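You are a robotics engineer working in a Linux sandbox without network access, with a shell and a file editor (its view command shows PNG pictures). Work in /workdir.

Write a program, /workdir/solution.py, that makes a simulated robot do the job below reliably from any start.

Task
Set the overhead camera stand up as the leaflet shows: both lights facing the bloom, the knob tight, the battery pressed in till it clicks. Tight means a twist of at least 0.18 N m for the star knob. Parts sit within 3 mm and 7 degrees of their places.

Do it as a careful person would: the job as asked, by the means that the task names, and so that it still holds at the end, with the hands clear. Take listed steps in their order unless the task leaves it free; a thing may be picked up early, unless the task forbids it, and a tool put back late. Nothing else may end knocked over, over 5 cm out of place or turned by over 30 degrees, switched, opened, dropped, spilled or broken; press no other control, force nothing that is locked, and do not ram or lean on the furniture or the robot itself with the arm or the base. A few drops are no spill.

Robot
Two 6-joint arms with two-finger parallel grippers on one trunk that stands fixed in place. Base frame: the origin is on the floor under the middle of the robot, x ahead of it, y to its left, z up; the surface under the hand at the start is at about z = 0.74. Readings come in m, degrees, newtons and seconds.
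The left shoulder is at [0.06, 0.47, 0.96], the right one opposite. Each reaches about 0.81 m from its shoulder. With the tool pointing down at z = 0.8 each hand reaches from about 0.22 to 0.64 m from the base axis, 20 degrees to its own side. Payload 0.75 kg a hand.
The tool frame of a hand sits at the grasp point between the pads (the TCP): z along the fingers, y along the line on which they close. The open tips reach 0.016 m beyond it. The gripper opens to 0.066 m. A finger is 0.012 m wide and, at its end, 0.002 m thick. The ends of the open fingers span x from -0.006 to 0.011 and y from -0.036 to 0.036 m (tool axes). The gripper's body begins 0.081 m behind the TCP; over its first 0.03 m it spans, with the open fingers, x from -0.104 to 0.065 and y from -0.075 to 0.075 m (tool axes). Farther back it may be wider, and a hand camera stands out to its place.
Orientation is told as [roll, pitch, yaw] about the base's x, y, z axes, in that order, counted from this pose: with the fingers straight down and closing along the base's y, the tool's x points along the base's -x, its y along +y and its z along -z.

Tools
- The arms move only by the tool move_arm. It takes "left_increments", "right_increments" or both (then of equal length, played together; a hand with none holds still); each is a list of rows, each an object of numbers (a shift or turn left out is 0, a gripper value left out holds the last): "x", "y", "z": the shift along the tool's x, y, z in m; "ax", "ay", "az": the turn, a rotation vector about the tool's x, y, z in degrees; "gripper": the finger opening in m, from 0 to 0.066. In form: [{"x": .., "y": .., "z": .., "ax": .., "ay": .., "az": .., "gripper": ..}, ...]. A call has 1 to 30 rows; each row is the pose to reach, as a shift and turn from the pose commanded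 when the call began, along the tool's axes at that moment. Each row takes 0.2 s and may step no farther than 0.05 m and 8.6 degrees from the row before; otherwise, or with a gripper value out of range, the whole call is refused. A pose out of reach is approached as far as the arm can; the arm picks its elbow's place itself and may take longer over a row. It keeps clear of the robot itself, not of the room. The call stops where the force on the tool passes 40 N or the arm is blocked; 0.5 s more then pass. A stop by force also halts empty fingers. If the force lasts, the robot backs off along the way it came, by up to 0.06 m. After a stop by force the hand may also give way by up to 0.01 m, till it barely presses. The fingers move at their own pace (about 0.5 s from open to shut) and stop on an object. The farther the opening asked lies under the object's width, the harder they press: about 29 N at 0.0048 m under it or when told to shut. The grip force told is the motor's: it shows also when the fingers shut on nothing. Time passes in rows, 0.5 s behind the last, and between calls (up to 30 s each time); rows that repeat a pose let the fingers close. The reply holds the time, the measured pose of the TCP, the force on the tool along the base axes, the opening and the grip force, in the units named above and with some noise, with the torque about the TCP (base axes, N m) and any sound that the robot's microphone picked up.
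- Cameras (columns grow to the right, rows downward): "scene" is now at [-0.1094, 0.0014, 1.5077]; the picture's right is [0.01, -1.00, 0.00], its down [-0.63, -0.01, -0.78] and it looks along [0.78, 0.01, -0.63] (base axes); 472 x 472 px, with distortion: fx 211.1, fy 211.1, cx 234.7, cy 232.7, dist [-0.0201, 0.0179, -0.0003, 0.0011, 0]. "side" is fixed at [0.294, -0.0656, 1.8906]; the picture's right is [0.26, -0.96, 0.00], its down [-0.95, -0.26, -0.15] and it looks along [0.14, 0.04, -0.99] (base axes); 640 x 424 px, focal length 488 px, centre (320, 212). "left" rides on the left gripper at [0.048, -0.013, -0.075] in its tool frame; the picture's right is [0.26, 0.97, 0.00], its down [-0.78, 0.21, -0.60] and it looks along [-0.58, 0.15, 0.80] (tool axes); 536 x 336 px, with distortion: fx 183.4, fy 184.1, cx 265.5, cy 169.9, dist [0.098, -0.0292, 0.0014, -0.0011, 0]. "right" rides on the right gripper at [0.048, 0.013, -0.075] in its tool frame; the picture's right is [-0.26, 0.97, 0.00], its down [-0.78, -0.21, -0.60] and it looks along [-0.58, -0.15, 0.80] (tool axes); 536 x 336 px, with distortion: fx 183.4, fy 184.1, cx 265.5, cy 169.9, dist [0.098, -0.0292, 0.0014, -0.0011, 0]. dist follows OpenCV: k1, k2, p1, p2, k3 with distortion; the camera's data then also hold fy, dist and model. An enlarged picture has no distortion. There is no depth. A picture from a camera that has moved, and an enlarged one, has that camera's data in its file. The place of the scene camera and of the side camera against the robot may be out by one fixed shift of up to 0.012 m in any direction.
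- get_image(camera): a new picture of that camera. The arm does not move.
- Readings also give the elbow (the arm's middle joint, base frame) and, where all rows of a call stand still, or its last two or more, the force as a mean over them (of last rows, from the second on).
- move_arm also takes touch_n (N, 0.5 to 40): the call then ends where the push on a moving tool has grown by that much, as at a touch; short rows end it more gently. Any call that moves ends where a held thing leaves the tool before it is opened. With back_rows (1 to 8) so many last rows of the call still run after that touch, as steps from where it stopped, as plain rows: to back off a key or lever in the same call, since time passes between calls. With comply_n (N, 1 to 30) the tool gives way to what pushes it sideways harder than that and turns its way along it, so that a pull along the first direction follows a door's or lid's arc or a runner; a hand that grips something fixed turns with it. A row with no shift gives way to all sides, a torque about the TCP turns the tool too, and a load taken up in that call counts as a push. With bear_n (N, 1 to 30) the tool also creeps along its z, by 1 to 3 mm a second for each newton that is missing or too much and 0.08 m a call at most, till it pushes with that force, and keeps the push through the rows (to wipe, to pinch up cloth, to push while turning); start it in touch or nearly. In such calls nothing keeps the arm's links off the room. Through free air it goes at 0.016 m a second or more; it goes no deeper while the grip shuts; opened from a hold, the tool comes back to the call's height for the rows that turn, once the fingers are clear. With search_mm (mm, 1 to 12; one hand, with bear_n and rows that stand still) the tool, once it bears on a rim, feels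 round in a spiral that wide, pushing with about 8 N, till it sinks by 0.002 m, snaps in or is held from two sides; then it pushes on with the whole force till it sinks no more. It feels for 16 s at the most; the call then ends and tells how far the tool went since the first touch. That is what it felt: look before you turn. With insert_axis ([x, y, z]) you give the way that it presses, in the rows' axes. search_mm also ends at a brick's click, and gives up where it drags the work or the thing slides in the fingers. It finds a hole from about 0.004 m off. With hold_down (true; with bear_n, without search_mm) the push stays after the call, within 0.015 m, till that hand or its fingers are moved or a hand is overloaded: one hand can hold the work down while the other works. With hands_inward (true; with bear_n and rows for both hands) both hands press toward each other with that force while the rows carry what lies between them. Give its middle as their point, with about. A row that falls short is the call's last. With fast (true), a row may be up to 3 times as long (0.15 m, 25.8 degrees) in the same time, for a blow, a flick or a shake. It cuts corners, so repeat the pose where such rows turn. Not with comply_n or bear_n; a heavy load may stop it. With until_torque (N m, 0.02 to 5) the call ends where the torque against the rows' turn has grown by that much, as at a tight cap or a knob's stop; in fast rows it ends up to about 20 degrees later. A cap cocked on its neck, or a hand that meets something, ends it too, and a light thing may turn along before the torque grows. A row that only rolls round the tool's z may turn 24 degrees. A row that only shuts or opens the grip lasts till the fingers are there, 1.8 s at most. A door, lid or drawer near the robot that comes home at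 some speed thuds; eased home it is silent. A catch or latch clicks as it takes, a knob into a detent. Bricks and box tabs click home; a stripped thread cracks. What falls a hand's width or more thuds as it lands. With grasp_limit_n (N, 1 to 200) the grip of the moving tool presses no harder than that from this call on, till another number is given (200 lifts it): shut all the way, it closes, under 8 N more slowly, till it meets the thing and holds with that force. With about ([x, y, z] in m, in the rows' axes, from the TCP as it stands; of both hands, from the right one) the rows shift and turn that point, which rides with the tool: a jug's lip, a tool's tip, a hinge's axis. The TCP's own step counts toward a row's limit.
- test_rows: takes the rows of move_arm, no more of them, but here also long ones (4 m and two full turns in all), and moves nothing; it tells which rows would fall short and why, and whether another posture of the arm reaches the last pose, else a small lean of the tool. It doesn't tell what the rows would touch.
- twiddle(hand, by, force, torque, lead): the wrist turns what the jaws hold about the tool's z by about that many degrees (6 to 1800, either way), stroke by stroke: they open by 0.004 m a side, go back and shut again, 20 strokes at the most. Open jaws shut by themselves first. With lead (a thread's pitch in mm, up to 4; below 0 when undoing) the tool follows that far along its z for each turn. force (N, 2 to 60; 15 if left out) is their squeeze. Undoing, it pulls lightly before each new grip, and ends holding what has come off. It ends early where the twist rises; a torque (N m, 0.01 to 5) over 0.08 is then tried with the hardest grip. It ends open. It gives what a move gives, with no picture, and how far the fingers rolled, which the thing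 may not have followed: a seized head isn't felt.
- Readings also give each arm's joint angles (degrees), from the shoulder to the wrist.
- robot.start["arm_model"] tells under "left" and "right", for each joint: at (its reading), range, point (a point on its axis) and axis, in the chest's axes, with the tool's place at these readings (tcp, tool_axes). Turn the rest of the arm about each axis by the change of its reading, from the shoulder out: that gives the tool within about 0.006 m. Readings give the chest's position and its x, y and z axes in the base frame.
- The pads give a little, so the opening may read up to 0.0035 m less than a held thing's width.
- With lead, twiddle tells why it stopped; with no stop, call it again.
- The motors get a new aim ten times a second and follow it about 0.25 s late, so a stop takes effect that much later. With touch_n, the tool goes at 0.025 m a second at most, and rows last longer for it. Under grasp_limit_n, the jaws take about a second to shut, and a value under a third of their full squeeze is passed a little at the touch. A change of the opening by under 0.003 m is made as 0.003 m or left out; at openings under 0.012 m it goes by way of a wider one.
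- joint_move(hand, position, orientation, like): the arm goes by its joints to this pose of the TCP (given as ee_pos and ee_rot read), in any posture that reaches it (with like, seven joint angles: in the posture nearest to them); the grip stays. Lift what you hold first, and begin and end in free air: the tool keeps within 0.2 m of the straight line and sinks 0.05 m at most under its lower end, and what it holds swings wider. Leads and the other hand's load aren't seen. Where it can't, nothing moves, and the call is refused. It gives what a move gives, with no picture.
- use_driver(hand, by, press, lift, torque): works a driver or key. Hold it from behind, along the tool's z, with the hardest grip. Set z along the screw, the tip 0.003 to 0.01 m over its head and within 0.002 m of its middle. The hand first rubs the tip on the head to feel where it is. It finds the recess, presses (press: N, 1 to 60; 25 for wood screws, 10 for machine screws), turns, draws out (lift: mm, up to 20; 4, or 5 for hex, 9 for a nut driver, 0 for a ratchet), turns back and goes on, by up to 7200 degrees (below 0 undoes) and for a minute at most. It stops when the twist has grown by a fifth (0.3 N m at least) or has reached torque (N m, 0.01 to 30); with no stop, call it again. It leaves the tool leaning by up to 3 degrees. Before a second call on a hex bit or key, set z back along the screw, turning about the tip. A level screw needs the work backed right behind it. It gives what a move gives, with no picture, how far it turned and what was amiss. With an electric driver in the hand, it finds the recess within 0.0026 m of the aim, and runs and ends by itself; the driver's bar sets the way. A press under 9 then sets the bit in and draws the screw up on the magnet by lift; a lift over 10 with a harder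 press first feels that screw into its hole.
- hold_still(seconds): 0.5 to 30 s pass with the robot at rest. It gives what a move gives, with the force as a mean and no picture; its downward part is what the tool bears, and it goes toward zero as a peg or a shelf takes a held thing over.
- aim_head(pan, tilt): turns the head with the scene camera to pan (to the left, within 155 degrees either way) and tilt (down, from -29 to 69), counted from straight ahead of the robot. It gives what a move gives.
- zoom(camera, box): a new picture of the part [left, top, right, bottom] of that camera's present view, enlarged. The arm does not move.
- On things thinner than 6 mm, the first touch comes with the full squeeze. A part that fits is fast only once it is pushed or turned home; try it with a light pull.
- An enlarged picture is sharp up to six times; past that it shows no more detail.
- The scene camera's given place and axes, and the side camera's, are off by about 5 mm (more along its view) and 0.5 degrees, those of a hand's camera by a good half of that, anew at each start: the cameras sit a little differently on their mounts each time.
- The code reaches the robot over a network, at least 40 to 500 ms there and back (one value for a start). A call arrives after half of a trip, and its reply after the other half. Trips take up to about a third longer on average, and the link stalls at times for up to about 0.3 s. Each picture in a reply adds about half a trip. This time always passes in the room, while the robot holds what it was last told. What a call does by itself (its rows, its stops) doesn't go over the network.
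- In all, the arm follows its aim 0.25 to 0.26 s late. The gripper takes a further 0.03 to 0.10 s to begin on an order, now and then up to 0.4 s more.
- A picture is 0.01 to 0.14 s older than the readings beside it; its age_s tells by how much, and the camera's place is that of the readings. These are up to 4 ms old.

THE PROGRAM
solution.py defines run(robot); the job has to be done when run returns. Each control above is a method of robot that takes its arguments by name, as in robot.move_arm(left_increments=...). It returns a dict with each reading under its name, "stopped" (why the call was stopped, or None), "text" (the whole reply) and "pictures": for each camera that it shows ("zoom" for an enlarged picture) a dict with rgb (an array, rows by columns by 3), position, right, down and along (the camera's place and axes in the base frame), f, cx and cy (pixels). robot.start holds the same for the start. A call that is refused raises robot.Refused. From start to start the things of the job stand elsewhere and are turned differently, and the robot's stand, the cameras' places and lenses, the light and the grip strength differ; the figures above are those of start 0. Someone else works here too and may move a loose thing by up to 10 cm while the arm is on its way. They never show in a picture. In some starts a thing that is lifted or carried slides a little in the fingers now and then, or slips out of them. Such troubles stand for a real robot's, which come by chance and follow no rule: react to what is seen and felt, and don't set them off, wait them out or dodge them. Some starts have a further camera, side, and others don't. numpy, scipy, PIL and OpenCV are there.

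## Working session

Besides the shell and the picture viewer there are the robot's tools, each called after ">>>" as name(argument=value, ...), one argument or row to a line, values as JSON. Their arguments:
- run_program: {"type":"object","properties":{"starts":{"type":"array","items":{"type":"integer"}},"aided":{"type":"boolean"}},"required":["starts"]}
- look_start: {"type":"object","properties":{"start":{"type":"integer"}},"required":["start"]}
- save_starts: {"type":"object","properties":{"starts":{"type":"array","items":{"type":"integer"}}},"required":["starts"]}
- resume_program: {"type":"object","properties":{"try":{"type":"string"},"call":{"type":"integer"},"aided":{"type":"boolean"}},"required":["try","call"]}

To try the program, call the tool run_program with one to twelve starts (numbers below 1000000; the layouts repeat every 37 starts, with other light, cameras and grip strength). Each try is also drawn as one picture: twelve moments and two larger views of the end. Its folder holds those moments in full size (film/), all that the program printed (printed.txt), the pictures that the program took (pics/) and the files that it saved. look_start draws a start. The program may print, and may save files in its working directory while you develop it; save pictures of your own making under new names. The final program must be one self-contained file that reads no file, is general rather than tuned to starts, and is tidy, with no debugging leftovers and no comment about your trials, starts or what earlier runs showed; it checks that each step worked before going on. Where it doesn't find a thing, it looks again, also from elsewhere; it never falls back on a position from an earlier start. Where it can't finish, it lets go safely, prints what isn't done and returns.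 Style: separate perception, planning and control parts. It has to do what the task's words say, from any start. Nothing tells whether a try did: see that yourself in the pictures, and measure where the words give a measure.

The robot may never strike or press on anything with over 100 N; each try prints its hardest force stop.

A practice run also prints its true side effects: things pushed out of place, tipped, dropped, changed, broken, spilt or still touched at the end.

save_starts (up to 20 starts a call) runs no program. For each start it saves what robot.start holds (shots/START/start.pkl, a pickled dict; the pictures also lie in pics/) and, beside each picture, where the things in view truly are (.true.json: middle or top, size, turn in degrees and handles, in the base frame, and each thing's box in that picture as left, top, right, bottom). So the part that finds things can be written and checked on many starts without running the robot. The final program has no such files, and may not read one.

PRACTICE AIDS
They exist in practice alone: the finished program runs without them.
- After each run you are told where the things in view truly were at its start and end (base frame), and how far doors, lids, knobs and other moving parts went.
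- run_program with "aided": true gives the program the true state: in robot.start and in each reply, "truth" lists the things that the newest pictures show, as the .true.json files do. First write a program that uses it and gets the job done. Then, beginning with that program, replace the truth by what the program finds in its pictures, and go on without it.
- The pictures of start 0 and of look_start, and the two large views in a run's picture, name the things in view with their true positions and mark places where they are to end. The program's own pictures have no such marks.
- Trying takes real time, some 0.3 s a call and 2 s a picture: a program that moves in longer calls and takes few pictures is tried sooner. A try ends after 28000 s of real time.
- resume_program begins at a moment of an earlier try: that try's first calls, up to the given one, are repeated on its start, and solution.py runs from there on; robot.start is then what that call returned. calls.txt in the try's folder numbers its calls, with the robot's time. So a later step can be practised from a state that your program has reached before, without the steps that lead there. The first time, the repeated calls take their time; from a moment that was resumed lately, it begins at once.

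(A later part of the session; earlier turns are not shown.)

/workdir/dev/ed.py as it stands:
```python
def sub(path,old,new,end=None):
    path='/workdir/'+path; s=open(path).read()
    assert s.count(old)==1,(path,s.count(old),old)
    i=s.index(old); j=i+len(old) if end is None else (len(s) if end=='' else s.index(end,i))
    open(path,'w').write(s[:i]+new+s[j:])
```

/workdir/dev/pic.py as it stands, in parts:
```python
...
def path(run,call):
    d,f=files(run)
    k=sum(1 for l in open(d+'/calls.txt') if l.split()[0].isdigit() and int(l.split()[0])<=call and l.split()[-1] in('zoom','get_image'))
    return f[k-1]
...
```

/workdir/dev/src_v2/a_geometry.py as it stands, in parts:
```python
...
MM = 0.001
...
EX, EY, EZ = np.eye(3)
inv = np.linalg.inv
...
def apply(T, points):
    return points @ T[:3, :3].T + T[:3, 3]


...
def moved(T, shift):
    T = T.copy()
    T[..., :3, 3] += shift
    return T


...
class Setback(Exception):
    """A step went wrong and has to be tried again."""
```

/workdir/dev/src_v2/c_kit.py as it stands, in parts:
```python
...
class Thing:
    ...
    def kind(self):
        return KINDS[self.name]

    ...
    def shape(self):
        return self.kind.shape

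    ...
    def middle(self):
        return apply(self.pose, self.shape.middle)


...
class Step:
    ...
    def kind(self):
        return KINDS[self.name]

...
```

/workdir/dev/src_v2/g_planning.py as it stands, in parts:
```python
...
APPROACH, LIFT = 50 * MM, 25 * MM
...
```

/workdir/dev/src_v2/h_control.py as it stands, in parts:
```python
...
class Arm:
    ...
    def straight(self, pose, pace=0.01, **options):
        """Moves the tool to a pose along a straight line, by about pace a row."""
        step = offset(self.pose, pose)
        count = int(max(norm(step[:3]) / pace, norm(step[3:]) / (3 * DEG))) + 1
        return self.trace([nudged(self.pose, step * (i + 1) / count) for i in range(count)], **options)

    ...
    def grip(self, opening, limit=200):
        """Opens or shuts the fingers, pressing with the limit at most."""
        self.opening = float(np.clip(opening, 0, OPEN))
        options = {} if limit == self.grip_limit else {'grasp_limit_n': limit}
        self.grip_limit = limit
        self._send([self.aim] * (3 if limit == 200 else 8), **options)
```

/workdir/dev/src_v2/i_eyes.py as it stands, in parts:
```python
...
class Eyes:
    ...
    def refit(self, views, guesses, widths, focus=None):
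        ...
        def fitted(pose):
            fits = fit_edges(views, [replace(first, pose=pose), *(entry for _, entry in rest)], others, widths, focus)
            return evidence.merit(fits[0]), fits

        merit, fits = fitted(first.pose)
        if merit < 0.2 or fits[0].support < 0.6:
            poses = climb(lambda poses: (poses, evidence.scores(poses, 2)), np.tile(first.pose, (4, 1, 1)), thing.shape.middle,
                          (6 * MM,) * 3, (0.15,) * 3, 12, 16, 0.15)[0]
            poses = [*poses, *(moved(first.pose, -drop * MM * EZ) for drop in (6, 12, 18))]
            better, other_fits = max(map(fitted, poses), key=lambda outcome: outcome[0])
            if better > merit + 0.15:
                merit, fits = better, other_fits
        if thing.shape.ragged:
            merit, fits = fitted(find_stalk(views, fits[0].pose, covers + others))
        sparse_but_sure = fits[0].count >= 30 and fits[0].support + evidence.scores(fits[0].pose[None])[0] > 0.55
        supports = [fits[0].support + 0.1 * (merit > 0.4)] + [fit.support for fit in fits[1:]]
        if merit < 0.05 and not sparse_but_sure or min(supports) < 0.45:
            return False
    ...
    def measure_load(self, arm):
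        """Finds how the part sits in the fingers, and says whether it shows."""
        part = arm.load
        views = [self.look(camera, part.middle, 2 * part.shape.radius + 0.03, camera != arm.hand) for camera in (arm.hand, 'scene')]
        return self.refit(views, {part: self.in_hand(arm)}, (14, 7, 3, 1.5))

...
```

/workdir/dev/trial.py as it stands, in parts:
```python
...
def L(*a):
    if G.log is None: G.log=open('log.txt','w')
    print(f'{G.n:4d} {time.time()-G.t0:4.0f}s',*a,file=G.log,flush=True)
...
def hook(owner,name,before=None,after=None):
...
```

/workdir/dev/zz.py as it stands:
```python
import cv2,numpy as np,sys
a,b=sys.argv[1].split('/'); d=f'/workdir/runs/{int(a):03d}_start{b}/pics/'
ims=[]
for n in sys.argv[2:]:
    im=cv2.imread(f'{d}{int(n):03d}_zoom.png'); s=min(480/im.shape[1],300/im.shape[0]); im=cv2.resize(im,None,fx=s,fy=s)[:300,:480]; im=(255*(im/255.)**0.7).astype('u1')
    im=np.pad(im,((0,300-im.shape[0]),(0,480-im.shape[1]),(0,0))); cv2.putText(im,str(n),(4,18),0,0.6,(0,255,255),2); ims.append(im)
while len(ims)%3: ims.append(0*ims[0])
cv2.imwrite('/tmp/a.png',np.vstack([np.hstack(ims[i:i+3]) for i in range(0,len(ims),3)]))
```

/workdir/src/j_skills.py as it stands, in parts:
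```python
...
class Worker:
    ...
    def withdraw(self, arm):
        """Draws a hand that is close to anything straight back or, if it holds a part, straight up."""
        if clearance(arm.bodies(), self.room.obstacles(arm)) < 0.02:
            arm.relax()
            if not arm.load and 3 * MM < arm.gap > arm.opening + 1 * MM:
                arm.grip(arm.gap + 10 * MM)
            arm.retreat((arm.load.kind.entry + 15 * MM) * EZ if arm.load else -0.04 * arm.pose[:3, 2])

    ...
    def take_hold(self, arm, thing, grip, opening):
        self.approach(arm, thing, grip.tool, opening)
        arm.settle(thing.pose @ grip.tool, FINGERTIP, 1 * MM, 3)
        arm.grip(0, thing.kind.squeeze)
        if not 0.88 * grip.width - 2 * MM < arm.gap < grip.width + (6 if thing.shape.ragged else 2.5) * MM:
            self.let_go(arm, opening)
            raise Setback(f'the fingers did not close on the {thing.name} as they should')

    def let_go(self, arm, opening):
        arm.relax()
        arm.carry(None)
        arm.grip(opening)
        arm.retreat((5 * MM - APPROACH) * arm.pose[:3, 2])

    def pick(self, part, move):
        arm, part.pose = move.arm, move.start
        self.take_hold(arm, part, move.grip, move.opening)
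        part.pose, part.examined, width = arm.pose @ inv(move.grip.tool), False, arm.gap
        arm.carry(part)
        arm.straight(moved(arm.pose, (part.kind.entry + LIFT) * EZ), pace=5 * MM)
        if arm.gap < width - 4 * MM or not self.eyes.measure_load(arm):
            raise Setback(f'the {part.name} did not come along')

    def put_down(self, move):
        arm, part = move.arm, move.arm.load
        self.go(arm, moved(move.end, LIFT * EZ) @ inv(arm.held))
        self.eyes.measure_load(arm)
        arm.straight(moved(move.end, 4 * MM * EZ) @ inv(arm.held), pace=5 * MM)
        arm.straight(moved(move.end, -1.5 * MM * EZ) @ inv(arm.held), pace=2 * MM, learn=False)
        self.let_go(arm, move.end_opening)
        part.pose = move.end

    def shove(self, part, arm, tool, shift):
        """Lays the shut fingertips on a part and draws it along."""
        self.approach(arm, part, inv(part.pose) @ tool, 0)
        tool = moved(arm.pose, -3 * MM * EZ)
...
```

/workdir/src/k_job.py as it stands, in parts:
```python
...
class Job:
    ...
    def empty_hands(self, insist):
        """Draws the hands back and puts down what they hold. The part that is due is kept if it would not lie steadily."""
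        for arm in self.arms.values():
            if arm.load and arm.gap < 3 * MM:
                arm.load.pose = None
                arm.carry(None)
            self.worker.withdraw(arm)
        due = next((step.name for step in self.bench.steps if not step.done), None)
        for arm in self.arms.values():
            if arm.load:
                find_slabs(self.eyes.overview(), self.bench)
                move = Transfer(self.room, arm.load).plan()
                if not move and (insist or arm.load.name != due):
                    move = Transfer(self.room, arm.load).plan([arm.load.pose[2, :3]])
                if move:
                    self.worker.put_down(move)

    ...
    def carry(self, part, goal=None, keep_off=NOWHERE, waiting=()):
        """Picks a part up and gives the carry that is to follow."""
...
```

```bash
cd /workdir; cat src/h_control.py; sed -n 1,235p src/c_kit.py | grep -n "def column_kind" -A22; grep -n "^class Kind" -A60 src/c_kit.py
```

```text
# ======================================================================================================================
# Control: moving the soft, sticky arms accurately
# ======================================================================================================================

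ROW_SHIFT, ROW_TURN, ROWS = 0.045, 7.5 * DEG, 30
STIFFNESS = np.array([150, 280, 420, 50, 160, 10])    # of the joints, in N m a radian


class Arm:
    """Drives one arm along joint paths. Each joint trails its command by its friction; the commands allow for that."""

    def __init__(self, robot, hand):
        self.robot, self.hand, self.partner = robot, hand, None
        self.chain = Chain(robot.start, hand)
        self.load = self.held = None    # the part in the fingers, and its pose in the tool's frame
        self.opening, self.grip_limit = OPEN, 200
        self.trim, self.clicked = np.zeros((2, 6)), False
        self._read(robot.start)
        self.aim = self.q
        self.sync()

    @property
    def pose(self):
        return self.chain.tool(self.q)

    @property
    def rest(self):
        """The joint angles at which the arm is out of everything's way."""
        return self.chain.solve(frame(DOWNWARD, [0.25, 1.12 * self.chain.shoulder[1], 1.15]))

    def bodies(self, q=None, gap=None):
        """The hand, the forearm and the load as (shape, pose) pairs, as they are now or at other joint angles."""
        bodies = self.chain.bodies(self.q if q is None else q, self.gap if gap is None else gap)
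        return bodies + [(self.load.shape, bodies[0][1] @ self.held)] if self.load else bodies

    def carry(self, part):
        """Notes that a part, at the pose it has now, moves with the hand; None if nothing does."""
        self.load, self.held = part, part and inv(self.pose) @ part.pose

    def _note(self, reply):
        axes = Rotation.from_euler('xyz', reply[f'{self.hand}_ee_rot'], degrees=True).as_matrix() @ DOWNWARD
        angles = np.delete(reply[f'{self.hand}_joint angles'], 2) * DEG * self.chain.signs
        self.q = self.chain.sharpened(angles, frame(axes, reply[f'{self.hand}_ee_pos']))
        self.gap, self.torque = reply[f'{self.hand}_finger_gap'], np.array(reply[f'{self.hand}_torque'])
        if self.load:
            self.load.pose = self.pose @ self.held

    def _read(self, reply):
        """Takes in a reply. It tells of the other arm as well, which creeps while it waits."""
        for arm in filter(None, (self, self.partner)):
            arm._note(reply)
        self.clicked |= any(line.startswith('heard') and ('snap' in line or 'click' in line) for line in reply['text'].splitlines())

    def _lags(self, q):
        """Where the joints come to rest against their commands after rising (row 0) and after falling (row 1)."""
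        reach = norm((self.chain.links(q)[1] - self.chain.shoulder)[:2])
        return np.array([[-0.16, 1.43 * reach - 0.41, -0.05, -0.2, -0.18, -0.22],
                         [0.15, 4.96 * reach + 0.16, 0.77, 0.24, 0.24, 0.22]]) * DEG + self.trim

    def _call(self, steps, **options):
        """Makes one call with rows given as poses in the commanded tool frame; gives why it was stopped, if it was."""
        rows = [dict(zip(('x', 'y', 'z', 'ax', 'ay', 'az', 'gripper'), np.r_[step[:3, 3], rotvec(step) / DEG, self.opening].tolist()))
                for step in steps]
        return self._move(rows, **options)

    def _move(self, rows, **options):
        try:
            reply = self.robot.move_arm(**{f'{self.hand}_increments': rows}, **options)
        except self.robot.Refused as refusal:
            self.sync()
            raise Setback(f'a move of the {self.hand} arm was refused') from refusal
        self._read(reply)
        if reply['stopped'] or 'out of reach' in reply['text']:
            self.aim = self.q
            self.sync()
        if reply['stopped'] and not options:
            raise Setback(f'the {self.hand} arm {reply["stopped"]}')
        return reply['stopped']

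    def _send(self, aims, **options):
        """Sends joint commands as rows, with rows put in wherever a step would be too long; says if all were done."""
        commands, last = [], self.aim
        for aim in aims:
            step = offset(self.chain.told(last), self.chain.told(aim))
            pieces = int(max(norm(step[:3]) / ROW_SHIFT, norm(step[3:]) / ROW_TURN)) + 1
            commands += [last + (aim - last) * (i + 1) / pieces for i in range(pieces)]
            last = aim
        for first in range(0, len(commands), ROWS):
            batch, back = commands[first:first + ROWS], inv(self.chain.told(self.aim))
            self.aim = batch[-1]
            if self._call([back @ self.chain.told(aim) for aim in batch], **options):
                return False
        return True

    def sync(self):
        """Gives the arm a known command, which holds it where it is without pressing on anything."""
        aim = self.q - self._lags(self.q).mean(0)
        pose = self.chain.told(aim)
        turns = Rotation.from_matrix(pose[:3, :3] @ DOWNWARD).as_euler('xyz', degrees=True)
        try:
            self._read(self.robot.joint_move(hand=self.hand, position=pose[:3, 3].tolist(), orientation=turns.tolist(),
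                                             like=np.insert(aim * self.chain.signs / DEG, 2, 0).tolist()))
            self.aim = aim
        except self.robot.Refused:
            pass

    def relax(self):
        """Takes back whatever push the command holds."""
        self._send([self.q - self._lags(self.q).mean(0)] * 2)

    def follow(self, path, learn=True, **options):
        """Goes through the joint angles of the path, one row each, and says whether it got through unstopped."""
        aims, aim, last, before, sense = [], self.aim, self.q, self.q, np.zeros(6)
        for q in path:
            moving = np.abs(q - last) > 0.03 * DEG
            sense = np.where(moving, np.sign(q - last), sense)
            aim = np.where(moving, q - np.where(sense > 0, *self._lags(q)), aim)
            last = np.where(moving, q, last)
            aims.append(aim)
        if not self._send(aims + aims[-1:], **options):
            return False
        if learn and np.abs(self.q - last).max() > 2.5 * DEG:
            self.sync()
            return True
        for j in np.flatnonzero(sense) if learn else ():
            stuck = abs(self.q[j] - before[j]) < 0.03 * DEG
            self.trim[int(sense[j] < 0), j] += np.clip((self.q[j] - last[j]) * (1 if stuck else 0.5), -0.3 * DEG, 0.3 * DEG)
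        self.trim = np.clip(self.trim, -1.2 * DEG, 1.2 * DEG)
        return True

    def glide(self, corners, speed=1.0):
        """Moves along straight joint-space legs through the corners, easing in and out."""
        corners = np.array([self.q] + list(corners))
        fine = np.vstack([np.linspace(a, b, 12, endpoint=False) for a, b in zip(corners, corners[1:])] + [corners[-1:]])
        poses = [self.chain.told(q) for q in fine]
        steps = [offset(a, b) for a, b in zip(poses, poses[1:])]
        costs = [max(norm(s[:3]) / 0.036, norm(s[3:]) / (6 * DEG), np.abs(dq).max() / (8 * DEG)) + 1e-6
                 for s, dq in zip(steps, np.diff(fine, axis=0))]
        along = np.r_[0, np.cumsum(costs)] / speed
        count = int(along[-1]) + 3
        weights = np.minimum(np.minimum(np.arange(1, count + 1), np.arange(count, 0, -1)), 3)
        marks = np.cumsum(weights) / weights.sum() * along[-1]
        self.follow(np.stack([np.interp(marks, along, fine[:, j]) for j in range(6)], 1))

    def trace(self, poses, **options):
        """Moves the tool through the poses, one row each."""
        path = self.chain.solve_all(np.array(poses), 8 * DEG)
        if not np.abs(np.diff(np.vstack([self.q, path]), axis=0)).max() < 25 * DEG:
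            raise Setback(f'the {self.hand} hand cannot reach its goal')
        return self.follow(path, **options)

    def straight(self, pose, pace=0.01, **options):
        """Moves the tool to a pose along a straight line, by about pace a row."""
        step = offset(self.pose, pose)
        count = int(max(norm(step[:3]) / pace, norm(step[3:]) / (3 * DEG))) + 1
        return self.trace([nudged(self.pose, step * (i + 1) / count) for i in range(count)], **options)

    def retreat(self, shift):
        """Shifts the tool along a straight line, leaning it as little as the joints' ranges ask."""
        leans = np.vstack([0 * EZ, *(directions(20) * lean * DEG for lean in (4, 8, 14, 22))])
        goals = np.array([nudged(self.pose, np.r_[shift, lean]) for lean in leans])
        near = np.abs(self.chain.solve_all(goals, 4 * DEG) - self.q).max(1) < 40 * DEG
        self.straight(goals[near.argmax()], pace=6 * MM, learn=False)

    def settle(self, pose, point, within, tries=8):
        """Corrects the arm till a point that rides with the tool is at its place; its height matters less."""
        for _ in range(tries):
            error = (apply(pose, point) - apply(self.pose, point)) * (1, 1, 0.5)
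            if norm(error) < within and norm(offset(self.pose, pose)[3:]) < 0.7 * DEG:
                break
            self.straight(pose, pace=3 * MM)

    def _arc(self, point, goal):
        """For a point that rides with the tool and is lowered by the shoulder alone: how far aside each joint takes it (a column
        each) and how far aside the goal lies (the last column), and the same downward, in radians of the shoulder."""
        J = self.chain.jacobian(self.q)
        ways = np.c_[J[:3] + np.cross(J[3:].T, self.pose[:3, :3] @ point).T, goal - apply(self.pose, point)]
        down = ways[2] / ways[2, 1]
        return (ways - np.outer(ways[:, 1], down))[:2], down

    def thread(self, point, mouth):
        """Lowers a point that rides with the tool just past a mouth, and gives by how much it missed. Each joint that moves adds
        scatter, so two joints do the aiming, with a run-up from above, and then the shoulder alone does the lowering."""
        lags, bias = self._lags(self.q), np.zeros(6)
        aim = self.q - lags.mean(0)
        for tries_left in range(6, -1, -1):
            aside, down = self._arc(point, mouth)
            pair, turns = [3, 4] if abs(np.linalg.det(aside[:, 3:5])) > 0.008 else [0, 2], np.zeros(6)
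            turns[pair] = np.linalg.solve(aside[:, pair], aside[:, 6])
            aim[3:5] = (self.q + turns - lags.mean(0))[3:5]
            if norm(aside[:, 6]) < 0.5 * MM or not tries_left:
                break
            turns *= np.abs(turns) * norm(aside[:, :6], axis=0) > 0.25 * MM
            if (height := down[6] - down[:6] @ turns) < 0.25 * DEG:
                turns[1] = height - 0.6 * DEG
            wanted, rising, used = self.q + turns, down[:6] > 0, turns != 0
            aim = np.where(used, wanted - np.where(rising, *lags) - bias, aim)
            run_up = used * np.where(rising, 1, -1) * (lags[1] - lags[0] + 0.8 * DEG)
            self._send([aim - run_up] * 2 + [aim] * 2)
            bias += 0.35 * used * (self.q - wanted)
        aim[1] = self.q[1] - lags[0, 1]
        dip = self._arc(point, mouth - 2 * MM * EZ)[1][6] * np.eye(6)[1]
        self._send([aim + dip * share for share in (0, 0.25, 0.5, 0.75, 1, 1)])
        return norm(self._arc(point, mouth)[0][:, 6])

    def roll(self, turn, pace, **options):
        """Turns the tool about its own axis; gives why that was stopped, if it was."""
        count = int(abs(turn) / pace) + 1
        self.aim = self.aim + turn * np.eye(6)[5]
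        return self._move([{'az': turn / DEG * (i + 1) / count} for i in range(count)], **options)

    def push(self, pose, point, force, stir=True):
        """Presses toward a pose with a force through a point that rides with the tool. Each joint is commanded as far beyond
        its place as its stiffness asks, so the tool does not tilt. The light joints may stir it round meanwhile."""
        q = self.chain.solve(pose, 8 * DEG)
        if q is None:
            raise Setback(f'the {self.hand} hand cannot reach its goal')
        torques, lags = self.chain.jacobian(q).T @ np.r_[force, np.cross(pose[:3, :3] @ point, force)], self._lags(q)
        aim = q + torques / STIFFNESS - lags.mean(0) + np.diff(lags, axis=0)[0] / 2 * np.clip(torques / 0.5, -1, 1)
        swirl = [np.array([0.5 * np.cos(turn), 0, 0, 0.8 * np.cos(turn), 0.6 * np.sin(turn), 0]) * DEG * np.sin(turn / 6)
                 for turn in np.arange(1, 24 * stir) * np.pi / 4]
        self._send([self.aim + (aim - self.aim) * share for share in (0.25, 0.5, 0.75)] + [aim + step for step in swirl] + [aim] * 2)

    def push_till_click(self, pose, point, way):
        """Presses toward a pose, ever harder, till something clicks."""
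        for force in range(6, 25, 3):
            if not self.clicked:
                self.push(pose, point, force * way, stir=force > 16)

    def grip(self, opening, limit=200):
        """Opens or shuts the fingers, pressing with the limit at most."""
        self.opening = float(np.clip(opening, 0, OPEN))
        options = {} if limit == self.grip_limit else {'grasp_limit_n': limit}
        self.grip_limit = limit
        self._send([self.aim] * (3 if limit == 200 else 8), **options)
123:def column_kind():
124-    shape = Shape(3).box((20, 20), (0, 150), 'mirror')
125-    shape.spacing = 1.5 * MM
126-    shape.box((12, 12), (150, 161), 'steel', foot=False).cylinder(6, (161, 175), 'steel', rims=(1,))
127-    pinches = [Pinch((0, 0, z), EX, 20, cost, (6,)) for z, cost in ((60, 0), (80, 0.4), (115, 1.5), (30, 3), (138, 3))]
128-    return Kind(shape.finish(), 4, (EX,), pinches, entry=35 * MM)
129-
130-
131-def boom_kind():
132-    shape = Shape(3).box((48, 205), (0, 12), 'blue')
133-    shape.spacing = 2 * MM
134-    for y in (-98.3, -56.7):
135-        shape.box((48, 4), (12, 18), 'blue', (0, y), foot=False)
136-    for z in (0, 12):
137-        shape.circle(25, z, (0, -77.5)).rectangle((13, 13), z, (0, 27.5))
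138-    shape.circle(7, 12, (0, -24.5)).cylinder(7, (12, 28), 'steel', (0, 83.5), rims=(1,))
139-    pinches = [Pinch((0, y, 7), EX, 48, abs(y - 18) / 25, (5, 2)) for y in (18, 5, -12, 38, -38, 62)]
140-    return Kind(shape.finish(700), 1, (EZ,), pinches, (0, 27.5 * MM, 0), entry=11 * MM, proud=5 * MM)
141-
142-
143-def knob_kind():
144-    shape = Shape(1.5).cylinder(24, (0, 12), 'red', rims=(0,)).lobed(6, 0.8, ((15.65, 13), (15.65, 24), (14.05, 27)), 'red')
145-    pinches = [Pinch((0, 0, 19), EY, 30.5, depths=(4, 0)), Pinch((0, 0, 19), EX, 32.5, 0.6, (4, 0)), Pinch((0, 0, 6), EX, 24, 0.5)]
18:class Kind:
19-    """What is known of a sort of part. Its z runs up from its foot as it sits in the finished stand."""
20-    shape: Shape
21-    folds: int = 1              # turns about z that leave it the same; 0 for a round part
22-    rests: tuple = ()           # which of its directions point up as it lies steadily
23-    pinches: tuple = ()         # one of each set that looks alike
24-    foot: tuple = (0, 0, 0)     # the point at which it first meets the stand
25-    entry: float = 0.0          # how far above its place it is then
26-    proud: float = 3 * MM       # how far above its place it may seem when it has been let go
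27-    squeeze: float = 200        # newtons
28-    push: float = 5             # newtons that ease it in
29-    reversible: bool = False    # either end may be up
30-    screwed: bool = False
31-    clicks: bool = False
32-
33-    def twins(self, steps=12):
34-        """The changes of pose that make no difference."""
35-        count = self.folds or steps
36-        turns = [frame(rz(2 * np.pi * i / count)) for i in range(count)]
37-        flip = frame(rx(np.pi), self.shape.high[2] * EZ)
38-        return np.array(turns + [flip @ turn for turn in turns if self.reversible])
39-
40-    @functools.cached_property
41-    def lies(self):
42-        """All directions that may point up, steadily or not, leaving out those that look alike."""
43-        lies, twins = [], self.twins()[:, :3, :3]
44-        for up in (*self.rests, EZ, -EZ, EY, -EY, EX, -EX):
45-            if all((twins @ up @ other).max() < 0.95 for other in lies):
46-                lies.append(up)
47-        return lies
48-
49-    def like(self, pose, other):
50-        """The twin of the pose that is turned most like the other pose."""
51-        twins = pose @ self.twins(1)
52-        if not self.folds:
53-            twins = np.array([twin @ frame(rz(heading(inv(twin) @ other))) for twin in twins])
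54-        return twins[np.einsum('nij,ij->n', twins[:, :3, :3], other[:3, :3]).argmax()]
55-
56-    def levelled(self, pose):
57-        """The same pose, but for a round part with its x level."""
58-        return pose if self.folds else pose @ frame(rz(np.arctan2(-pose[2, 0], pose[2, 1])))
59-
60-    def gap(self, pose, other):
61-        """How far apart the part's middles are at two poses, and how far it is turned between them."""
62-        pose = self.like(pose, other)
63-        return norm(apply(pose, self.shape.middle) - apply(other, self.shape.middle)), norm(offset(pose, other)[3:])
64-
65-    def same(self, pose, other, shift, turn):
66-        return bool(np.all(np.less(self.gap(pose, other), (shift, turn))))
67-
68-
69-def with_sockets(shape):
70-    shape.spacing = 2 * MM
71-    shape.box((35, 35), (10, 45), 'dark', (0, 65), foot=False).rectangle((21, 21), 45, (0, 65))
72-    for x in (-96, 96):
73-        shape.box((23, 31), (10, 26), 'dark', (x, -40), foot=False).rectangle((5, 13), 26, (x, -40))
74-    return shape.cylinder(6, (10, 16), 'steel', (0, -40), rims=(1,))
75-
76-
77-def base_kind():
78-    shape = with_sockets(Shape(4).box((250, 190), (0, 10), 'plate', foot=False))
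```

```bash
cd /workdir; cat dev/whole.py; ls dev; grep -n "^LIFT\|^APPROACH\|LIFT *=\|APPROACH *=" src/*.py; python3 dev/zz.py 70/368 $(ls runs/070_start368/pics | grep -c zzz) 2>/dev/null; grep -n "class Evidence" -A62 src/e_search.py | cut -d- -f2-
```

```text
import sys; sys.path.insert(0,'/workdir/dev')
import trial
from trial import *
RESUME='/workdir/runs/053_*/*.pkl'
STOP=None
trial.DUMP|=set()
class Stop(BaseException): pass
def run(robot):
    robot=Rec(robot)
    try: go(robot)
    except Stop: pass
    except Exception: L('** Error',traceback.format_exc(limit=-4))
def far(robot,path):
    arms=pickle.load(open(path,'rb'))[1]
    return sum(norm(np.delete(robot.start[f'{h}_joint angles'],2)*DEG*d['chain'].signs-d['q']) for h,d in arms.items())
def done(r,c,s,step):
    i=s.bench.steps.index(step); dump(s.worker,f's{i}')
    if i==STOP: raise Stop
def go(robot):
    if robot.start['t']>1:
        path=min(glob.glob(RESUME),key=lambda p:far(robot,p))
        w=restore(robot,path); L('resumed',path); trial.Worker=lambda r:w; j=Job(robot); j.calibrated=True
        if any(s.part for s in w.bench.steps): j.get_ready=lambda:None
    else: j=Job(robot)
    Job.PATIENCE=4
    hook(Job,'get_ready',None,lambda r,c,s:dump(s.worker,'base'))
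    hook(Job,'do',None,done)
    L('** left:',[s.name for s in j.run()])
__pycache__
build.sh
collect.py
colstat.py
core.py
data.py
ed.py
ends.py
exp.py
final_v1.py
final_v2.py
final_v3.py
final_v4.py
fitdims.py
fr.py
fr2.py
hid.py
hid2.py
hid3.py
ins.sh
kin.py
knob.sh
lean.py
lean2.py
lg.sh
mini.py
mont.py
off.py
param_models.py
pic.py
rec.py
rect.py
show.py
src_v2
sum.sh
t_cal0.py
t_cal1.py
t_cal2.py
t_cal3.py
t_dbg.py
t_find.py
t_fing.py
t_knob.py
t_lag.py
t_look.py
t_plan.py
t_route.py
t_settle.py
t_slab.py
thr.sh
trial.py
unused.py
whole.py
zz.py
src/g_planning.py:117:APPROACH, LIFT = 50 * MM, 25 * MM
206:class Evidence:
    """How well poses of one shape agree with the colours in some views; what other things explain counts for nothing."""

    PIXEL = 1.2 * MM
    FAINT = ('steel', 'mirror')

    def __init__(self, views, thing, near, bench, others=(), covers=()):
        self.shape, self.views, self.bench, self.layers = thing.shape, views, bench, []
        self.bare = [~hidden_by(covers, view.eye, apply(thing.pose if covers else np.eye(4), thing.shape.skin)) for view in views]
        self.colours, self.index = np.unique(thing.shape.skin_colours, return_inverse=True)
        for view in views:
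            pixel = norm(near - view.eye) / view.f
            known = view.silhouette(others) | bench.foreign(view)
            layers = [np.where(known, -0.1, self._layer(view, colour, pixel)).astype(np.float32) for colour in self.colours]
            size = tuple(np.maximum(view.size * min(pixel / self.PIXEL, 1), 8).astype(int).tolist())
            layers = [cv2.resize(layer, size, interpolation=cv2.INTER_AREA) for layer in layers]
            self.layers.append(np.pad(layers, ((0, 0), (1, 1), (1, 1)), constant_values=-0.1))

    def _layer(self, view, colour, pixel):
        palette, base = view.palette, self.bench['base']
        layer = palette['steel' if colour in self.FAINT else colour]
        if colour == 'led':
            dots = ramp(cv2.morphologyEx(palette.tones[..., 1], cv2.MORPH_BLACKHAT, disc(3.5 * MM / pixel)), 0.1, 0.2)
            layer = cv2.morphologyEx((layer * dots).astype(np.float32), cv2.MORPH_CLOSE, disc(3.5 * MM / pixel))
            return 2 * cv2.dilate(layer, disc(1.5 * MM / pixel)) - 1
        if colour in ('blue', 'brass'):
            layer = layer * (1 - 0.8 * bulk(layer, 0.036 / pixel))
        if colour in self.FAINT + ('white', 'dark'):
            plate = view.silhouette([(base.shape, base.pose)])
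            if plate.any():
                contrast = palette.tones[..., 2] - np.median(palette.tones[..., 2][plate])
                layer = layer * np.where(plate, ramp(-contrast if colour == 'dark' else contrast, 0.25, 0.55), 1)
        return {'steel': 2 * layer - 0.6, 'mirror': 0.5 * layer - 0.05}.get(colour, 2 * layer - 1)

    def scores(self, poses, stride=1):
        """About 1 where the whole shape lies on its own colours, and about -1 where none of it does."""
        shape, total = self.shape, 0
        normals, index = shape.skin_normals[::stride], self.index[::stride]
        points = apply_all(poses, shape.skin[::stride])
        below = np.maximum(TABLE + BOARD_HEIGHT - 2 * MM - points[..., 2:], 0)
        for view, layers, bare in zip(self.views, self.layers, self.bare):
            sight = view.eye - apply_all(poses, shape.middle[None])
            towards = unit((sight @ poses[:, :3, :3])[:, 0])
            weights = np.maximum(towards @ normals.T, 0) * shape.exposure[(towards @ SIGHT_LINES.T).argmax(1), ::stride]
            weights *= bare[::stride]
            low = (below[..., 0] > 0) & (weights > 0)
            weights[low] *= self.bench.ground((points + below * sight / sight[..., 2:])[low]) < TABLE + BOARD_HEIGHT
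            size = np.array(layers.shape[:0:-1]) - 2
            pixels = np.clip((view.project(points) + 0.5) * (size / view.size) + 1, 0, size + 1).astype(int)
            total = total + (weights * layers[index, pixels[..., 1], pixels[..., 0]]).sum(1)
        return total * 4 / len(index) / len(self.views)

    def merit(self, fit):
        """How well both the colours and the edges bear out a fit; above 0 for a likely one."""
        shown = np.sqrt(min(fit.count / len(self.views) / max(0.4 * len(self.shape.edge_points), 50), 1))
        return self.scores(fit.pose[None])[0] + fit.support * shown - 0.4

    def peaks(self, count):
        """The pixels of the first view around which the shape's colours are thickest, and the shape's point for them."""
        shares = np.bincount(self.index) * np.where(np.isin(self.colours, self.FAINT), 1e-3, 1)
        layer = cv2.GaussianBlur(np.maximum(self.layers[0][shares > 0.25 * shares.max()].max(0), 0), (0, 0), 5)
        peaks = []
        while len(peaks) < count and layer.max() > 0.1:
```

```bash
cd /workdir; python3 - <<'E'
import sys; sys.path.insert(0,'dev')
from ed import sub
sub('src/i_eyes.py','''            poses = [*poses, *(moved(first.pose, -drop * MM * EZ) for drop in (6, 12, 18))]
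''','''            held = any(arm.load is thing for arm in self.arms.values())
            slide = max(held * 0.6 * np.ptp(apply(first.pose, thing.shape.skin)[:, 2]), 20 * MM)
            poses = [*poses, *(moved(first.pose, -drop * EZ) for drop in np.arange(6 * MM, slide, 6 * MM))]
''')
sub('src/j_skills.py','''    def pick(self, part, move):
''','''    def pick(self, part, move):
        """Grips a part and lifts it clear. One that slides in the fingers is lifted farther or, if it has hardly risen, left."""
        arm, part.pose = move.arm, move.start
        self.take_hold(arm, part, move.grip, move.opening)
        part.pose, part.examined, width = arm.pose @ inv(move.grip.tool), False, arm.gap
        arm.carry(part)
        start, lift, risen = part.middle[2], part.kind.entry + LIFT, 0
        for _ in range(3):
            arm.straight(moved(arm.pose, (lift - risen) * EZ), pace=5 * MM)
            if arm.gap < width - 4 * MM or not self.eyes.measure_load(arm):
                break
            risen = part.middle[2] - start
            if risen > lift - LIFT / 2:
                return
            if risen < part.kind.entry / 2:
                arm.straight(moved(arm.pose, -risen * EZ), pace=2 * MM, learn=False)
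                self.let_go(arm, move.opening)
                break
        raise Setback(f'the {part.name} did not come along')

''',end='    def put_down')
sub('src/k_job.py','''            self.worker.withdraw(arm)
        due =''','''            self.worker.withdraw(arm)
            if arm.load:
                self.eyes.measure_load(arm)
        due =''')
E
dev/build.sh; cat dev/trial.py | cut -c1-200; grep -n "entry=" src/c_kit.py | cut -c1-200; sed -n 78,100p src/c_kit.py
```

```text
2901 solution.py
"""dev wrapper: runs the src with logging hooks"""
import resource,glob,sys,time,pickle,traceback,os,functools as _ft
sys.path.insert(0,'/workdir/dev')
for _f in sorted(glob.glob('/workdir/src/[a-z]_*.py')): exec(compile(open(_f).read(),_f,'exec'))
from mont import mont,label
from kin import short
LONG=dict(base='base',plinth='plinth',bloom='bloom',light='light',col='column',boom='boom',knob='knob',cw='counterweight',cam='camera',bat='battery',mic='microphone',B1='parts board',B2='gear board')
np.set_printoptions(precision=1,suppress=True,linewidth=220)
K6=np.array([1e3]*3+[57.3]*3)
class G: n=0; t=0; log=None; truth={}; t0=time.time(); pic=0; job=None; last=None
def L(*a):
    if G.log is None: G.log=open('log.txt','w')
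    print(f'{G.n:4d} {time.time()-G.t0:4.0f}s',*a,file=G.log,flush=True)
class Rec:
    def __init__(s,robot): s.r=robot; s.start=robot.start; s.Refused=robot.Refused; s.calls=open('moves.txt','w')
    def __getattr__(s,name):
        f=getattr(s.r,name)
        def call(**k):
            try: r=f(**k)
            except s.Refused as e: L('REFUSED',name,str(e)[:200]); raise
            G.n+=1
            for t in r.get('truth',[]):
                n=LONG.get(short.get(t['name']))
                if n: G.truth[n]=[u for u in G.truth.get(n,[]) if n=='light' and u[1]==G.n]+[(t,G.n)]
            if 'left_ee_pos' in r:
                G.last=r; h=k.get('hand') or ('left' if 'left_increments' in k else 'right')
                extra=[l for l in r['text'].split('\n') if l and not l.startswith(('stops so far','t:','left_','right_','chest','head',"left joints","right joints"))]
                if extra: L('  !',' '.join(extra)[:230])
                print(G.n,r['t'],name,h,len(k.get(h+'_increments',[])),{a:b for a,b in k.items() if a not in('left_increments','right_increments','position','orientation','like','hand')},r[h+'_ee_pos'
            return r
        return call
def tr(thing):
    c=G.truth.get(thing.name)
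    if not c or thing.pose is None: return ''
    t,n=min(c,key=lambda u:norm(thing.middle-u[0]['centre']))
    return f'[err {(thing.middle-t["centre"])*1e3} tilt {np.arccos(np.clip(thing.pose[2,2],-1,1))/DEG:.0f}/{t["tilt"]}{" old" if G.n-n>6 else ""}]'
def draw(view,items,others=()):
    im=(255*(view.rgb/255.)**0.7).astype('u1')
    for k,(shape,pose) in enumerate(items):
        m=EdgeMatch(view,shape,pose,list(others)+items[:k]+items[k+1:],3)
        for u,v in m.pixels: cv2.circle(im,(int(round(u*16)),int(round(v*16))),11,((0,255,0),(255,0,255),(0,255,255))[k],-1,cv2.LINE_AA,4)
    return im
def save(tag,ims):
    os.makedirs('v',exist_ok=True); ims=[cv2.resize(i,(i.shape[1]*336//i.shape[0],336)) for i in ims]
    cv2.imwrite(f'v/{G.n:04d}_{tag}.jpg',label(np.hstack(ims),f'{G.n} {tag}')[...,::-1],[1,88])
def hook(owner,name,before=None,after=None):
    f=owner[name] if isinstance(owner,dict) else getattr(owner,name)
    @_ft.wraps(f)
    def g(*a,**k):
        c=before(*a,**k) if before else None; t=time.time(); r=f(*a,**k); G.dt=time.time()-t
        if after: after(r,c,*a,**k)
        return r
    if isinstance(owner,dict): owner[name]=g
    else: setattr(owner,name,g)
def _fe(r,c,views,guesses,others=(),*a,**k): G.fits=(views,r,others)
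hook(globals(),'fit_edges',None,_fe)
hook(Evidence,'merit',None,lambda r,c,s,fit:G.__dict__.get('ms',[]).append((r,G.fits)))
DUMP=set()
def _r0(s,views,guesses,widths,focus=None):
    G.ms=[]
    if list(guesses)[0].name in DUMP:
        os.makedirs('d',exist_ok=True); vs=[copy.copy(v) for v in views]
        for v in vs: v.__dict__.pop('palette',None); v.smooth=None
        pickle.dump((vs,guesses,widths,focus,s.bench,{n:G.truth.get(n) for n in [t.name for t in guesses]},sys._getframe(2).f_code.co_name),open(f'd/{G.n:04d}.pkl','wb'))
def _refit(r,c,s,views,guesses,*a,**k):
    m,G.fits=G.ms[0]; b=max(G.ms,key=lambda e:e[0]); n=len(G.ms)
    if b[0]>m+0.15: m,G.fits=b
    if list(guesses)[0].shape.ragged: m,G.fits=G.ms[-1]; n-=1
    G.ms=[]; r=f'{m:.2f}'+('' if r else ' FAIL')+(' REGAIN' if n>1 else '')
    _,fits,others=G.fits; th=list(guesses)
    L('   refit',sys._getframe(2).f_code.co_name,r,*[f'| {t.name} s{f.support:.2f} n{f.count} d{offset(frame(g.pose[:3,:3],apply(g.pose,t.shape.middle)),frame(f.pose[:3,:3],apply(f.pose,t.shape.middle
    save(th[0].name.replace(' ',''),[draw(v,[(f.shape,f.pose) for f in fits],others) for v in [v for v in views if v.size[0]!=v.size[1] or len(views)<4][:3]])
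hook(Eyes,'refit',_r0,_refit)
def _fp(r,c,views,thing,bench,near=None,*a,**k):
    if near is None: G.searched=getattr(G,'searched',[])+[f'{thing.name[:4]}{r[1]:.1f}']; return
    if r[0] is None: L('   find',thing.name,'NONE'); save('none',[v.rgb for v in views]); return
    T=Thing(thing.name,r[0].pose); L('   find',thing.name,f'{r[1]:.2f} s{r[0].support:.2f} moved {(T.middle-near)*1e3} {G.dt:.1f}s',tr(T)); save('find_'+thing.name,[draw(v,[(T.shape,T.pose)]) for v in
hook(globals(),'find_part',None,_fp)
def _fps(r,c,view,bench,parts):
    L('survey',f'front {bench.front:.3f} wall {bench.wall:.2f}',f'base {bench["base"].pose[:2,3]*1e3} {heading(bench["base"].pose)/DEG:.0f}',[p.name for p in parts if p.pose is None],*getattr(G,'searc
    im=(255*(view.rgb/255.)**0.7).astype('u1')
    for t in bench.things():
        for u,v in EdgeMatch(view,t.shape,t.pose,(),3).pixels: cv2.circle(im,(int(u),int(v)),1,(0,255,0),-1)
    os.makedirs('v',exist_ok=True); cv2.imwrite(f'v/{G.n:04d}_survey.jpg',im[...,::-1])
hook(globals(),'find_parts',None,_fps)
def _ss(r,c,s,cal,camera,slab):
    v,f,o=G.fits; f=f[0]; e=cal._error(cal.values,*cal.sightings[-1]) if len(cal.sightings)>c else None; cal._hand_out(); G.cal=cal
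    G.cl=getattr(G,'cl',[])+[f'{camera[0]}{slab.name[0]}{f.support*10:.0f}'+('-' if e is None else f'/{(e**2).mean():.1f}')]
    if e is None or (e**2).mean()>6: save('cal',[draw(v[0],[(f.shape,f.pose)],o)])
hook(Eyes,'sight_slab',lambda s,cal,*a:len(cal.sightings),_ss)
def _cal(r,c,s):
    cal=G.cal; L('calibrated',r,' '.join(G.cl),'| final',' '.join(f'{(cal._error(cal.values,*x)**2).mean():.1f}' for x in cal.sightings)); G.cl=[]; cal._hand_out()
    for h in HANDS: L('   ',h,cal.values[cal.FIELDS[h]]/np.r_[[DEG]*6,[MM]*3,[DEG]*3,[MM]*3,[DEG]*2])
    L('    scene',cal.scene_error*K6,*[tr(t) for t in s.bench.slabs.values()])
hook(Worker,'calibrate',None,_cal)
def _plan(r,c,s,*a):
    if r is None: L(' plan',s.part.name,'NONE',len(s.openings),f'{G.dt:.1f}s'); return
    g=r.grip.tool; tl=lambda P:f'{np.arccos(min(1,-(P@g)[2,2]))/DEG:.0f}'
    L(' plan',s.part.name,'held' if s.holder else '',r.arm.hand,f'cost {r.cost:.1f} last {r.last} w{r.grip.width*1e3:.0f} tip {apply(g,FINGERTIP)*1e3} tilts {tl(r.start)}>{tl(r.end)} open {r.opening*1
hook(Transfer,'plan',None,_plan)
hook(Room,'route',None,lambda r,c,s,arm,goal:G.dt>1.5 and L('   route',r is not None and len(r),f'{G.dt:.1f}s'))
hook(Room,'lookout',None,lambda r,c,*a,**k:(G.dt>1.5 or r is None) and L('   lookout',r is not None,f'{G.dt:.1f}s'))
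hook(Worker,'take_hold',None,lambda r,c,s,arm,th,g,o:L('  hold',th.name,f'gap {arm.gap*1e3:.1f}/{g.width*1e3:.0f}',offset(th.pose@g.tool,arm.pose)*K6))
hook(Worker,'drag_base',lambda s,arm,g,goal:L(' drag',arm.hand,f'w{g.width*1e3:.0f} tilt {np.arccos(-g.tool[2,2])/DEG:.0f}',offset(s.bench['base'].pose,goal)*K6),None)
def _mj(r,c,s,step,p,*a,**k):
    arm=next((a for a in s.arms.values() if a.load is p),None); T=p.kind.like(step.target,p.pose); f=np.array(p.kind.foot,float)
    L('  joint',p.name,(apply(p.pose,f)-apply(T,f))@step.target[:3,:3]*1e3,offset(T,p.pose)[3:]/DEG,f'entry {p.kind.entry*1e3:.0f} gap {arm.gap*1e3 if arm else 0:.1f}',tr(p))
hook(Eyes,'measure_joint',None,_mj)
_print=print
def print(*a,**k):
    if 'file' in k: _print(*a,**k)
    else:
        L('**',*a)
        if sys.exc_info()[0] not in (None,Setback): L('** Error',traceback.format_exc(limit=-3))
hook(globals(),'plan_slide',None,lambda r,c,room,fixed,*a:L(' slide',len(r),r[-1][:2,3]*1e3,f'{heading(r[-1])/DEG:.0f} awk {awkwardness(r[[0,-1]],room)} {G.dt:.0f}s'))
hook(Job,'do',lambda s,step:L('== step',step.name),None)
def _fr(r,c,s,thing,views): L('   rock',thing.name,offset(c,thing.pose)*K6,f'{G.dt:.1f}s')
hook(Eyes,'follow_rocking',lambda s,thing,views:thing.pose,_fr)
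def _fs(r,c,views,pose,covers):
    a=angle(r[:3,2],pose[:3,2])/DEG
    if a>1: L('   stalk turned',f'{a:.0f}')
hook(globals(),'find_stalk',None,_fs)
hook(Job,'blockers',None,lambda r,c,s,part,*a:(r[0] or not r[1]) and L('** blockers of',part.name,[b.name for b in r[0]]))
hook(Worker,'inspect',None,lambda r,c,s,step:L('** inspect',step.name,r))
def dump(w,name):
    r=w.eyes.robot; w.eyes.robot=None
    for a in w.arms.values(): a.robot=None
    pickle.dump((G.n,{h:{k:v for k,v in a.__dict__.items() if k!='partner'} for h,a in w.arms.items()},w.bench,w.eyes.lenses,w.eyes.scene_error),open(name+'.pkl','wb')); w.eyes.robot=r
    for a in w.arms.values(): a.robot=r
    L('== saved',name)
def restore(robot,path):
    G.n,arms,bench,lenses,err=pickle.load(open(path,'rb')); w=Worker.__new__(Worker); w.arms={}
    for h,d in arms.items(): a=w.arms[h]=Arm.__new__(Arm); a.clicked=False; a.__dict__.update(d); a.robot=robot; a.chain.__dict__.setdefault('stops',np.array([[-174,-103,3,-174,-104,-174],[174,69,177,
    w.arms['left'].partner,w.arms['right'].partner=w.arms['right'],w.arms['left']
    w.bench=bench; w.room=Room(bench,w.arms); w.eyes=Eyes.__new__(Eyes); w.eyes.__dict__.update(robot=robot,arms=w.arms,bench=bench,lenses=lenses,scene_error=err)
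    return w
hook(Arm,'thread',lambda *a:G.n,lambda r,c,s,p,m:L('   thread',G.n-c,f'miss {r*1e3:.1f} z {(apply(s.pose,p)-m)[2]*1e3:.1f}'))
hook(globals(),'plan_shove',None,lambda r,c,room,part:L('** shove',part.name,r[0].hand,f'tilt {np.arccos(-r[1][2,2])/DEG:.0f}',apply(inv(part.pose)@r[1],FINGERTIP)*1e3,r[2]*1e3,f'{G.dt:.1f}s'))
VERB=False
def _v(tag):
    def f(r,c,s,*a,**k):
        if VERB and s.load and getattr(G,'step',None):
            st=G.step; L('      ',tag,'foot',st.miss(s.load.pose)*1e3,'tcp',s.pose[:3,3]*1e3,'rot',offset(st.kind.like(st.target,s.load.pose),s.load.pose)[3:]/DEG,'q',(s.q/DEG*10).round(1))
    return f
hook(Arm,'_move',None,_v('move'))
hook(Job,'do',lambda s,step:setattr(G,'step',step),None)
hook(globals(),'plan_touch',None,lambda r,c,room,part,*a:L('** touch',part.name,r[0].hand,f'tilt {np.arccos(-r[1][2,2])/DEG:.0f}',f'{G.dt:.1f}s'))
def no_push_home():
    f=Worker.push_home
    Worker.push_home=staticmethod(lambda arm,step,*a:None if step.kind.clicks else f(arm,step,*a))
103:    return Kind(shape.finish(), 0, (EZ, -EZ, EY), pinches, entry=6 * MM)
111:    return Kind(shape.finish(), 0, rests, [Pinch((0, 0, 36), EX, 44)], entry=13 * MM, proud=4 * MM, squeeze=13, push=1.5)
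120:    return Kind(shape.finish(), 1, (EX, -EX, -EZ), pinches + [Pinch((0, 0, 34), axis, 8, 0.8) for axis in (EX, EY)], entry=14 * MM)
128:    return Kind(shape.finish(), 4, (EX,), pinches, entry=35 * MM)
140:    return Kind(shape.finish(700), 1, (EZ,), pinches, (0, 27.5 * MM, 0), entry=11 * MM, proud=5 * MM)
147:    return Kind(shape.finish(), 6, (EZ, -EZ, EY), pinches, entry=13 * MM, proud=11 * MM, screwed=True)
153:    return Kind(shape.finish(), 0, (EZ,), pinches, entry=16 * MM, reversible=True)
163:    return Kind(shape.finish(), 2, (EZ, -EZ, EX, EY), pinches + [Pinch((0, 0, 23), EZ, 46, 2)], entry=14 * MM)
170:    return Kind(shape.finish(), 2, (EZ, -EZ, EX, EY), pinches, entry=16 * MM, proud=8 * MM, clicks=True)
177:    return Kind(shape.finish(), 0, (EY,), pinches, entry=10 * MM)
    shape = with_sockets(Shape(4).box((250, 190), (0, 10), 'plate', foot=False))
    pinches = [Pinch((0, 65, 29), axis, 35, depths=(8,)) for axis in (EX, EY)]
    pinches += [Pinch((x, -40, 20), axis, width, 2, (4,)) for x in (-96, 96) for axis, width in ((EX, 23), (EY, 31))]
    return Kind(shape.finish(900), pinches=pinches)


def parts_board_kind():
    shape = Shape(5).box((240, 280), (0, 18), 'board', foot=False)
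    shape.spacing = 2.5 * MM
    shape.box((31, 31), (18, 48), 'board', (40, 80), foot=False)
    for place in ((75, -25), (-5, -20)):
        shape.cylinder(5, (18, 26), 'board', place, rims=(1,))
    return Kind(shape.finish(900))


def gear_board_kind():
    shape = Shape(5).box((230, 260), (0, 18), 'board', foot=False)
    shape.spacing = 2.5 * MM
    shape.box((39, 25), (18, 26), 'board', (25, 0), foot=False).circle(26, 18, (-55, -65)).circle(8, 18, (70, -75))
    return Kind(shape.rectangle((5, 13), 18, (-60, 70)).rectangle((5, 13), 18, (60, 70)).finish(900))


def plinth_kind():
```

```bash
cd /workdir; python3 - <<'E'
import sys; sys.path.insert(0,'dev')
from ed import sub
sub('src/j_skills.py','''            if arm.gap < width - 4 * MM or not self.eyes.measure_load(arm):
                break
            risen = part.middle[2] - start
            if risen > lift - LIFT / 2:
                return
            if risen < part.kind.entry / 2:
                arm.straight(moved(arm.pose, -risen * EZ), pace=2 * MM, learn=False)
                self.let_go(arm, move.opening)
                break
''','''            if arm.gap < 3 * MM or not self.eyes.measure_load(arm):
                break
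            risen = part.middle[2] - start
            if risen < part.kind.entry / 2:
                arm.straight(moved(arm.pose, -risen * EZ), pace=2 * MM, learn=False)
                self.let_go(arm, move.opening)
            if not arm.load or arm.gap < width - 4 * MM:
                break
            if risen > lift - LIFT / 2:
                return
''')
E
cat > dev/slide.py <<'E'
exec(open('/workdir/dev/whole.py').read())
RESUME='/workdir/runs/068_*/*.pkl'
STOP=4
trial.DUMP|={'column'}
SLIDES=[60,50,35]
def after_hold(r,c,s,arm,thing,grip,opening):
    if thing.name!='column' or not SLIDES: return
    d=SLIDES.pop(0)*MM; real=arm.straight
    def once(pose,**k):
        del arm.straight
        L('** slide by',d*1e3); arm.grip(0.026); real(moved(arm.pose,d*EZ),**k); arm.grip(0); real(pose,**k)
    arm.straight=once
hook(Worker,'take_hold',None,after_hold)
E
cp dev/slide.py solution.py; grep -H "saved s3" runs/068_*/log.txt
```

```text
runs/068_start340/log.txt: 453  518s == saved s3
runs/068_start344/log.txt: 366  378s == saved s3
runs/068_start352/log.txt: 432  441s == saved s3
runs/068_start353/log.txt: 550  593s == saved s3
```

>>> resume_program(
  try="068_start344",
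  call=366,
  aided=true,
)

```text
start 344: the program ran to its end; ended at 908 s after 143 calls; force stops 0; side effects: none; picture: runs/071_start344/film.png
truly, at the start (base frame, m): camera stand base middle [0.461, 0.03, 0.762], turned -60.0 degrees; turntable plinth middle [0.305, 0.265, 0.768], turned -90.0 degrees; sample bloom middle [0.305, 0.35, 0.769], turned -90.0 degrees; mini panel light middle [0.494, -0.225, 0.791], turned -91.0 degrees; mini panel light middle [0.275, -0.101, 0.748], turned 164.0 degrees; square column middle [0.485, 0.3, 0.845], turned -90.0 degrees; boom arm middle [0.402, 0.42, 0.772], turned -90.0 degrees; counterweight middle [0.384, 0.489, 0.75], turned 15.0 degrees; cube camera middle [0.291, -0.427, 0.764], turned -118.0 degrees; microphone middle [0.531, -0.426, 0.77], turned -128.0 degrees; star knob middle [0.491, 0.236, 0.771], turned -94.0 degrees; camera battery middle [0.308, -0.228, 0.765], turned -108.0 degrees; camera gear board middle [0.423, -0.284, 0.753], turned -91.0 degrees; stand parts board middle [0.405, 0.34, 0.764], turned -90.0 degrees
truly, at the end (base frame, m): camera stand base middle [0.354, -0.016, 0.762], turned -7.0 degrees; turntable plinth middle [0.349, -0.055, 0.76], turned 37.0 degrees; sample bloom middle [0.349, -0.055, 0.781], turned -5.0 degrees; mini panel light middle [0.444, -0.067, 0.799], turned 173.0 degrees; mini panel light middle [0.255, -0.044, 0.799], turned -7.0 degrees; square column middle [0.362, 0.049, 0.837], turned 83.0 degrees; boom arm middle [0.448, 0.377, 0.772], turned -91.0 degrees; counterweight middle [0.384, 0.489, 0.75], turned 15.0 degrees; cube camera middle [0.291, -0.427, 0.764], turned -118.0 degrees; microphone middle [0.531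, -0.426, 0.77], turned -128.0 degrees; star knob middle [0.491, 0.236, 0.771], turned -94.0 degrees; camera battery middle [0.308, -0.228, 0.765], turned -108.0 degrees; stand parts board middle [0.405, 0.34, 0.764], turned -90.0 degrees; camera gear board middle [0.422, -0.284, 0.753], turned -91.0 degrees
```

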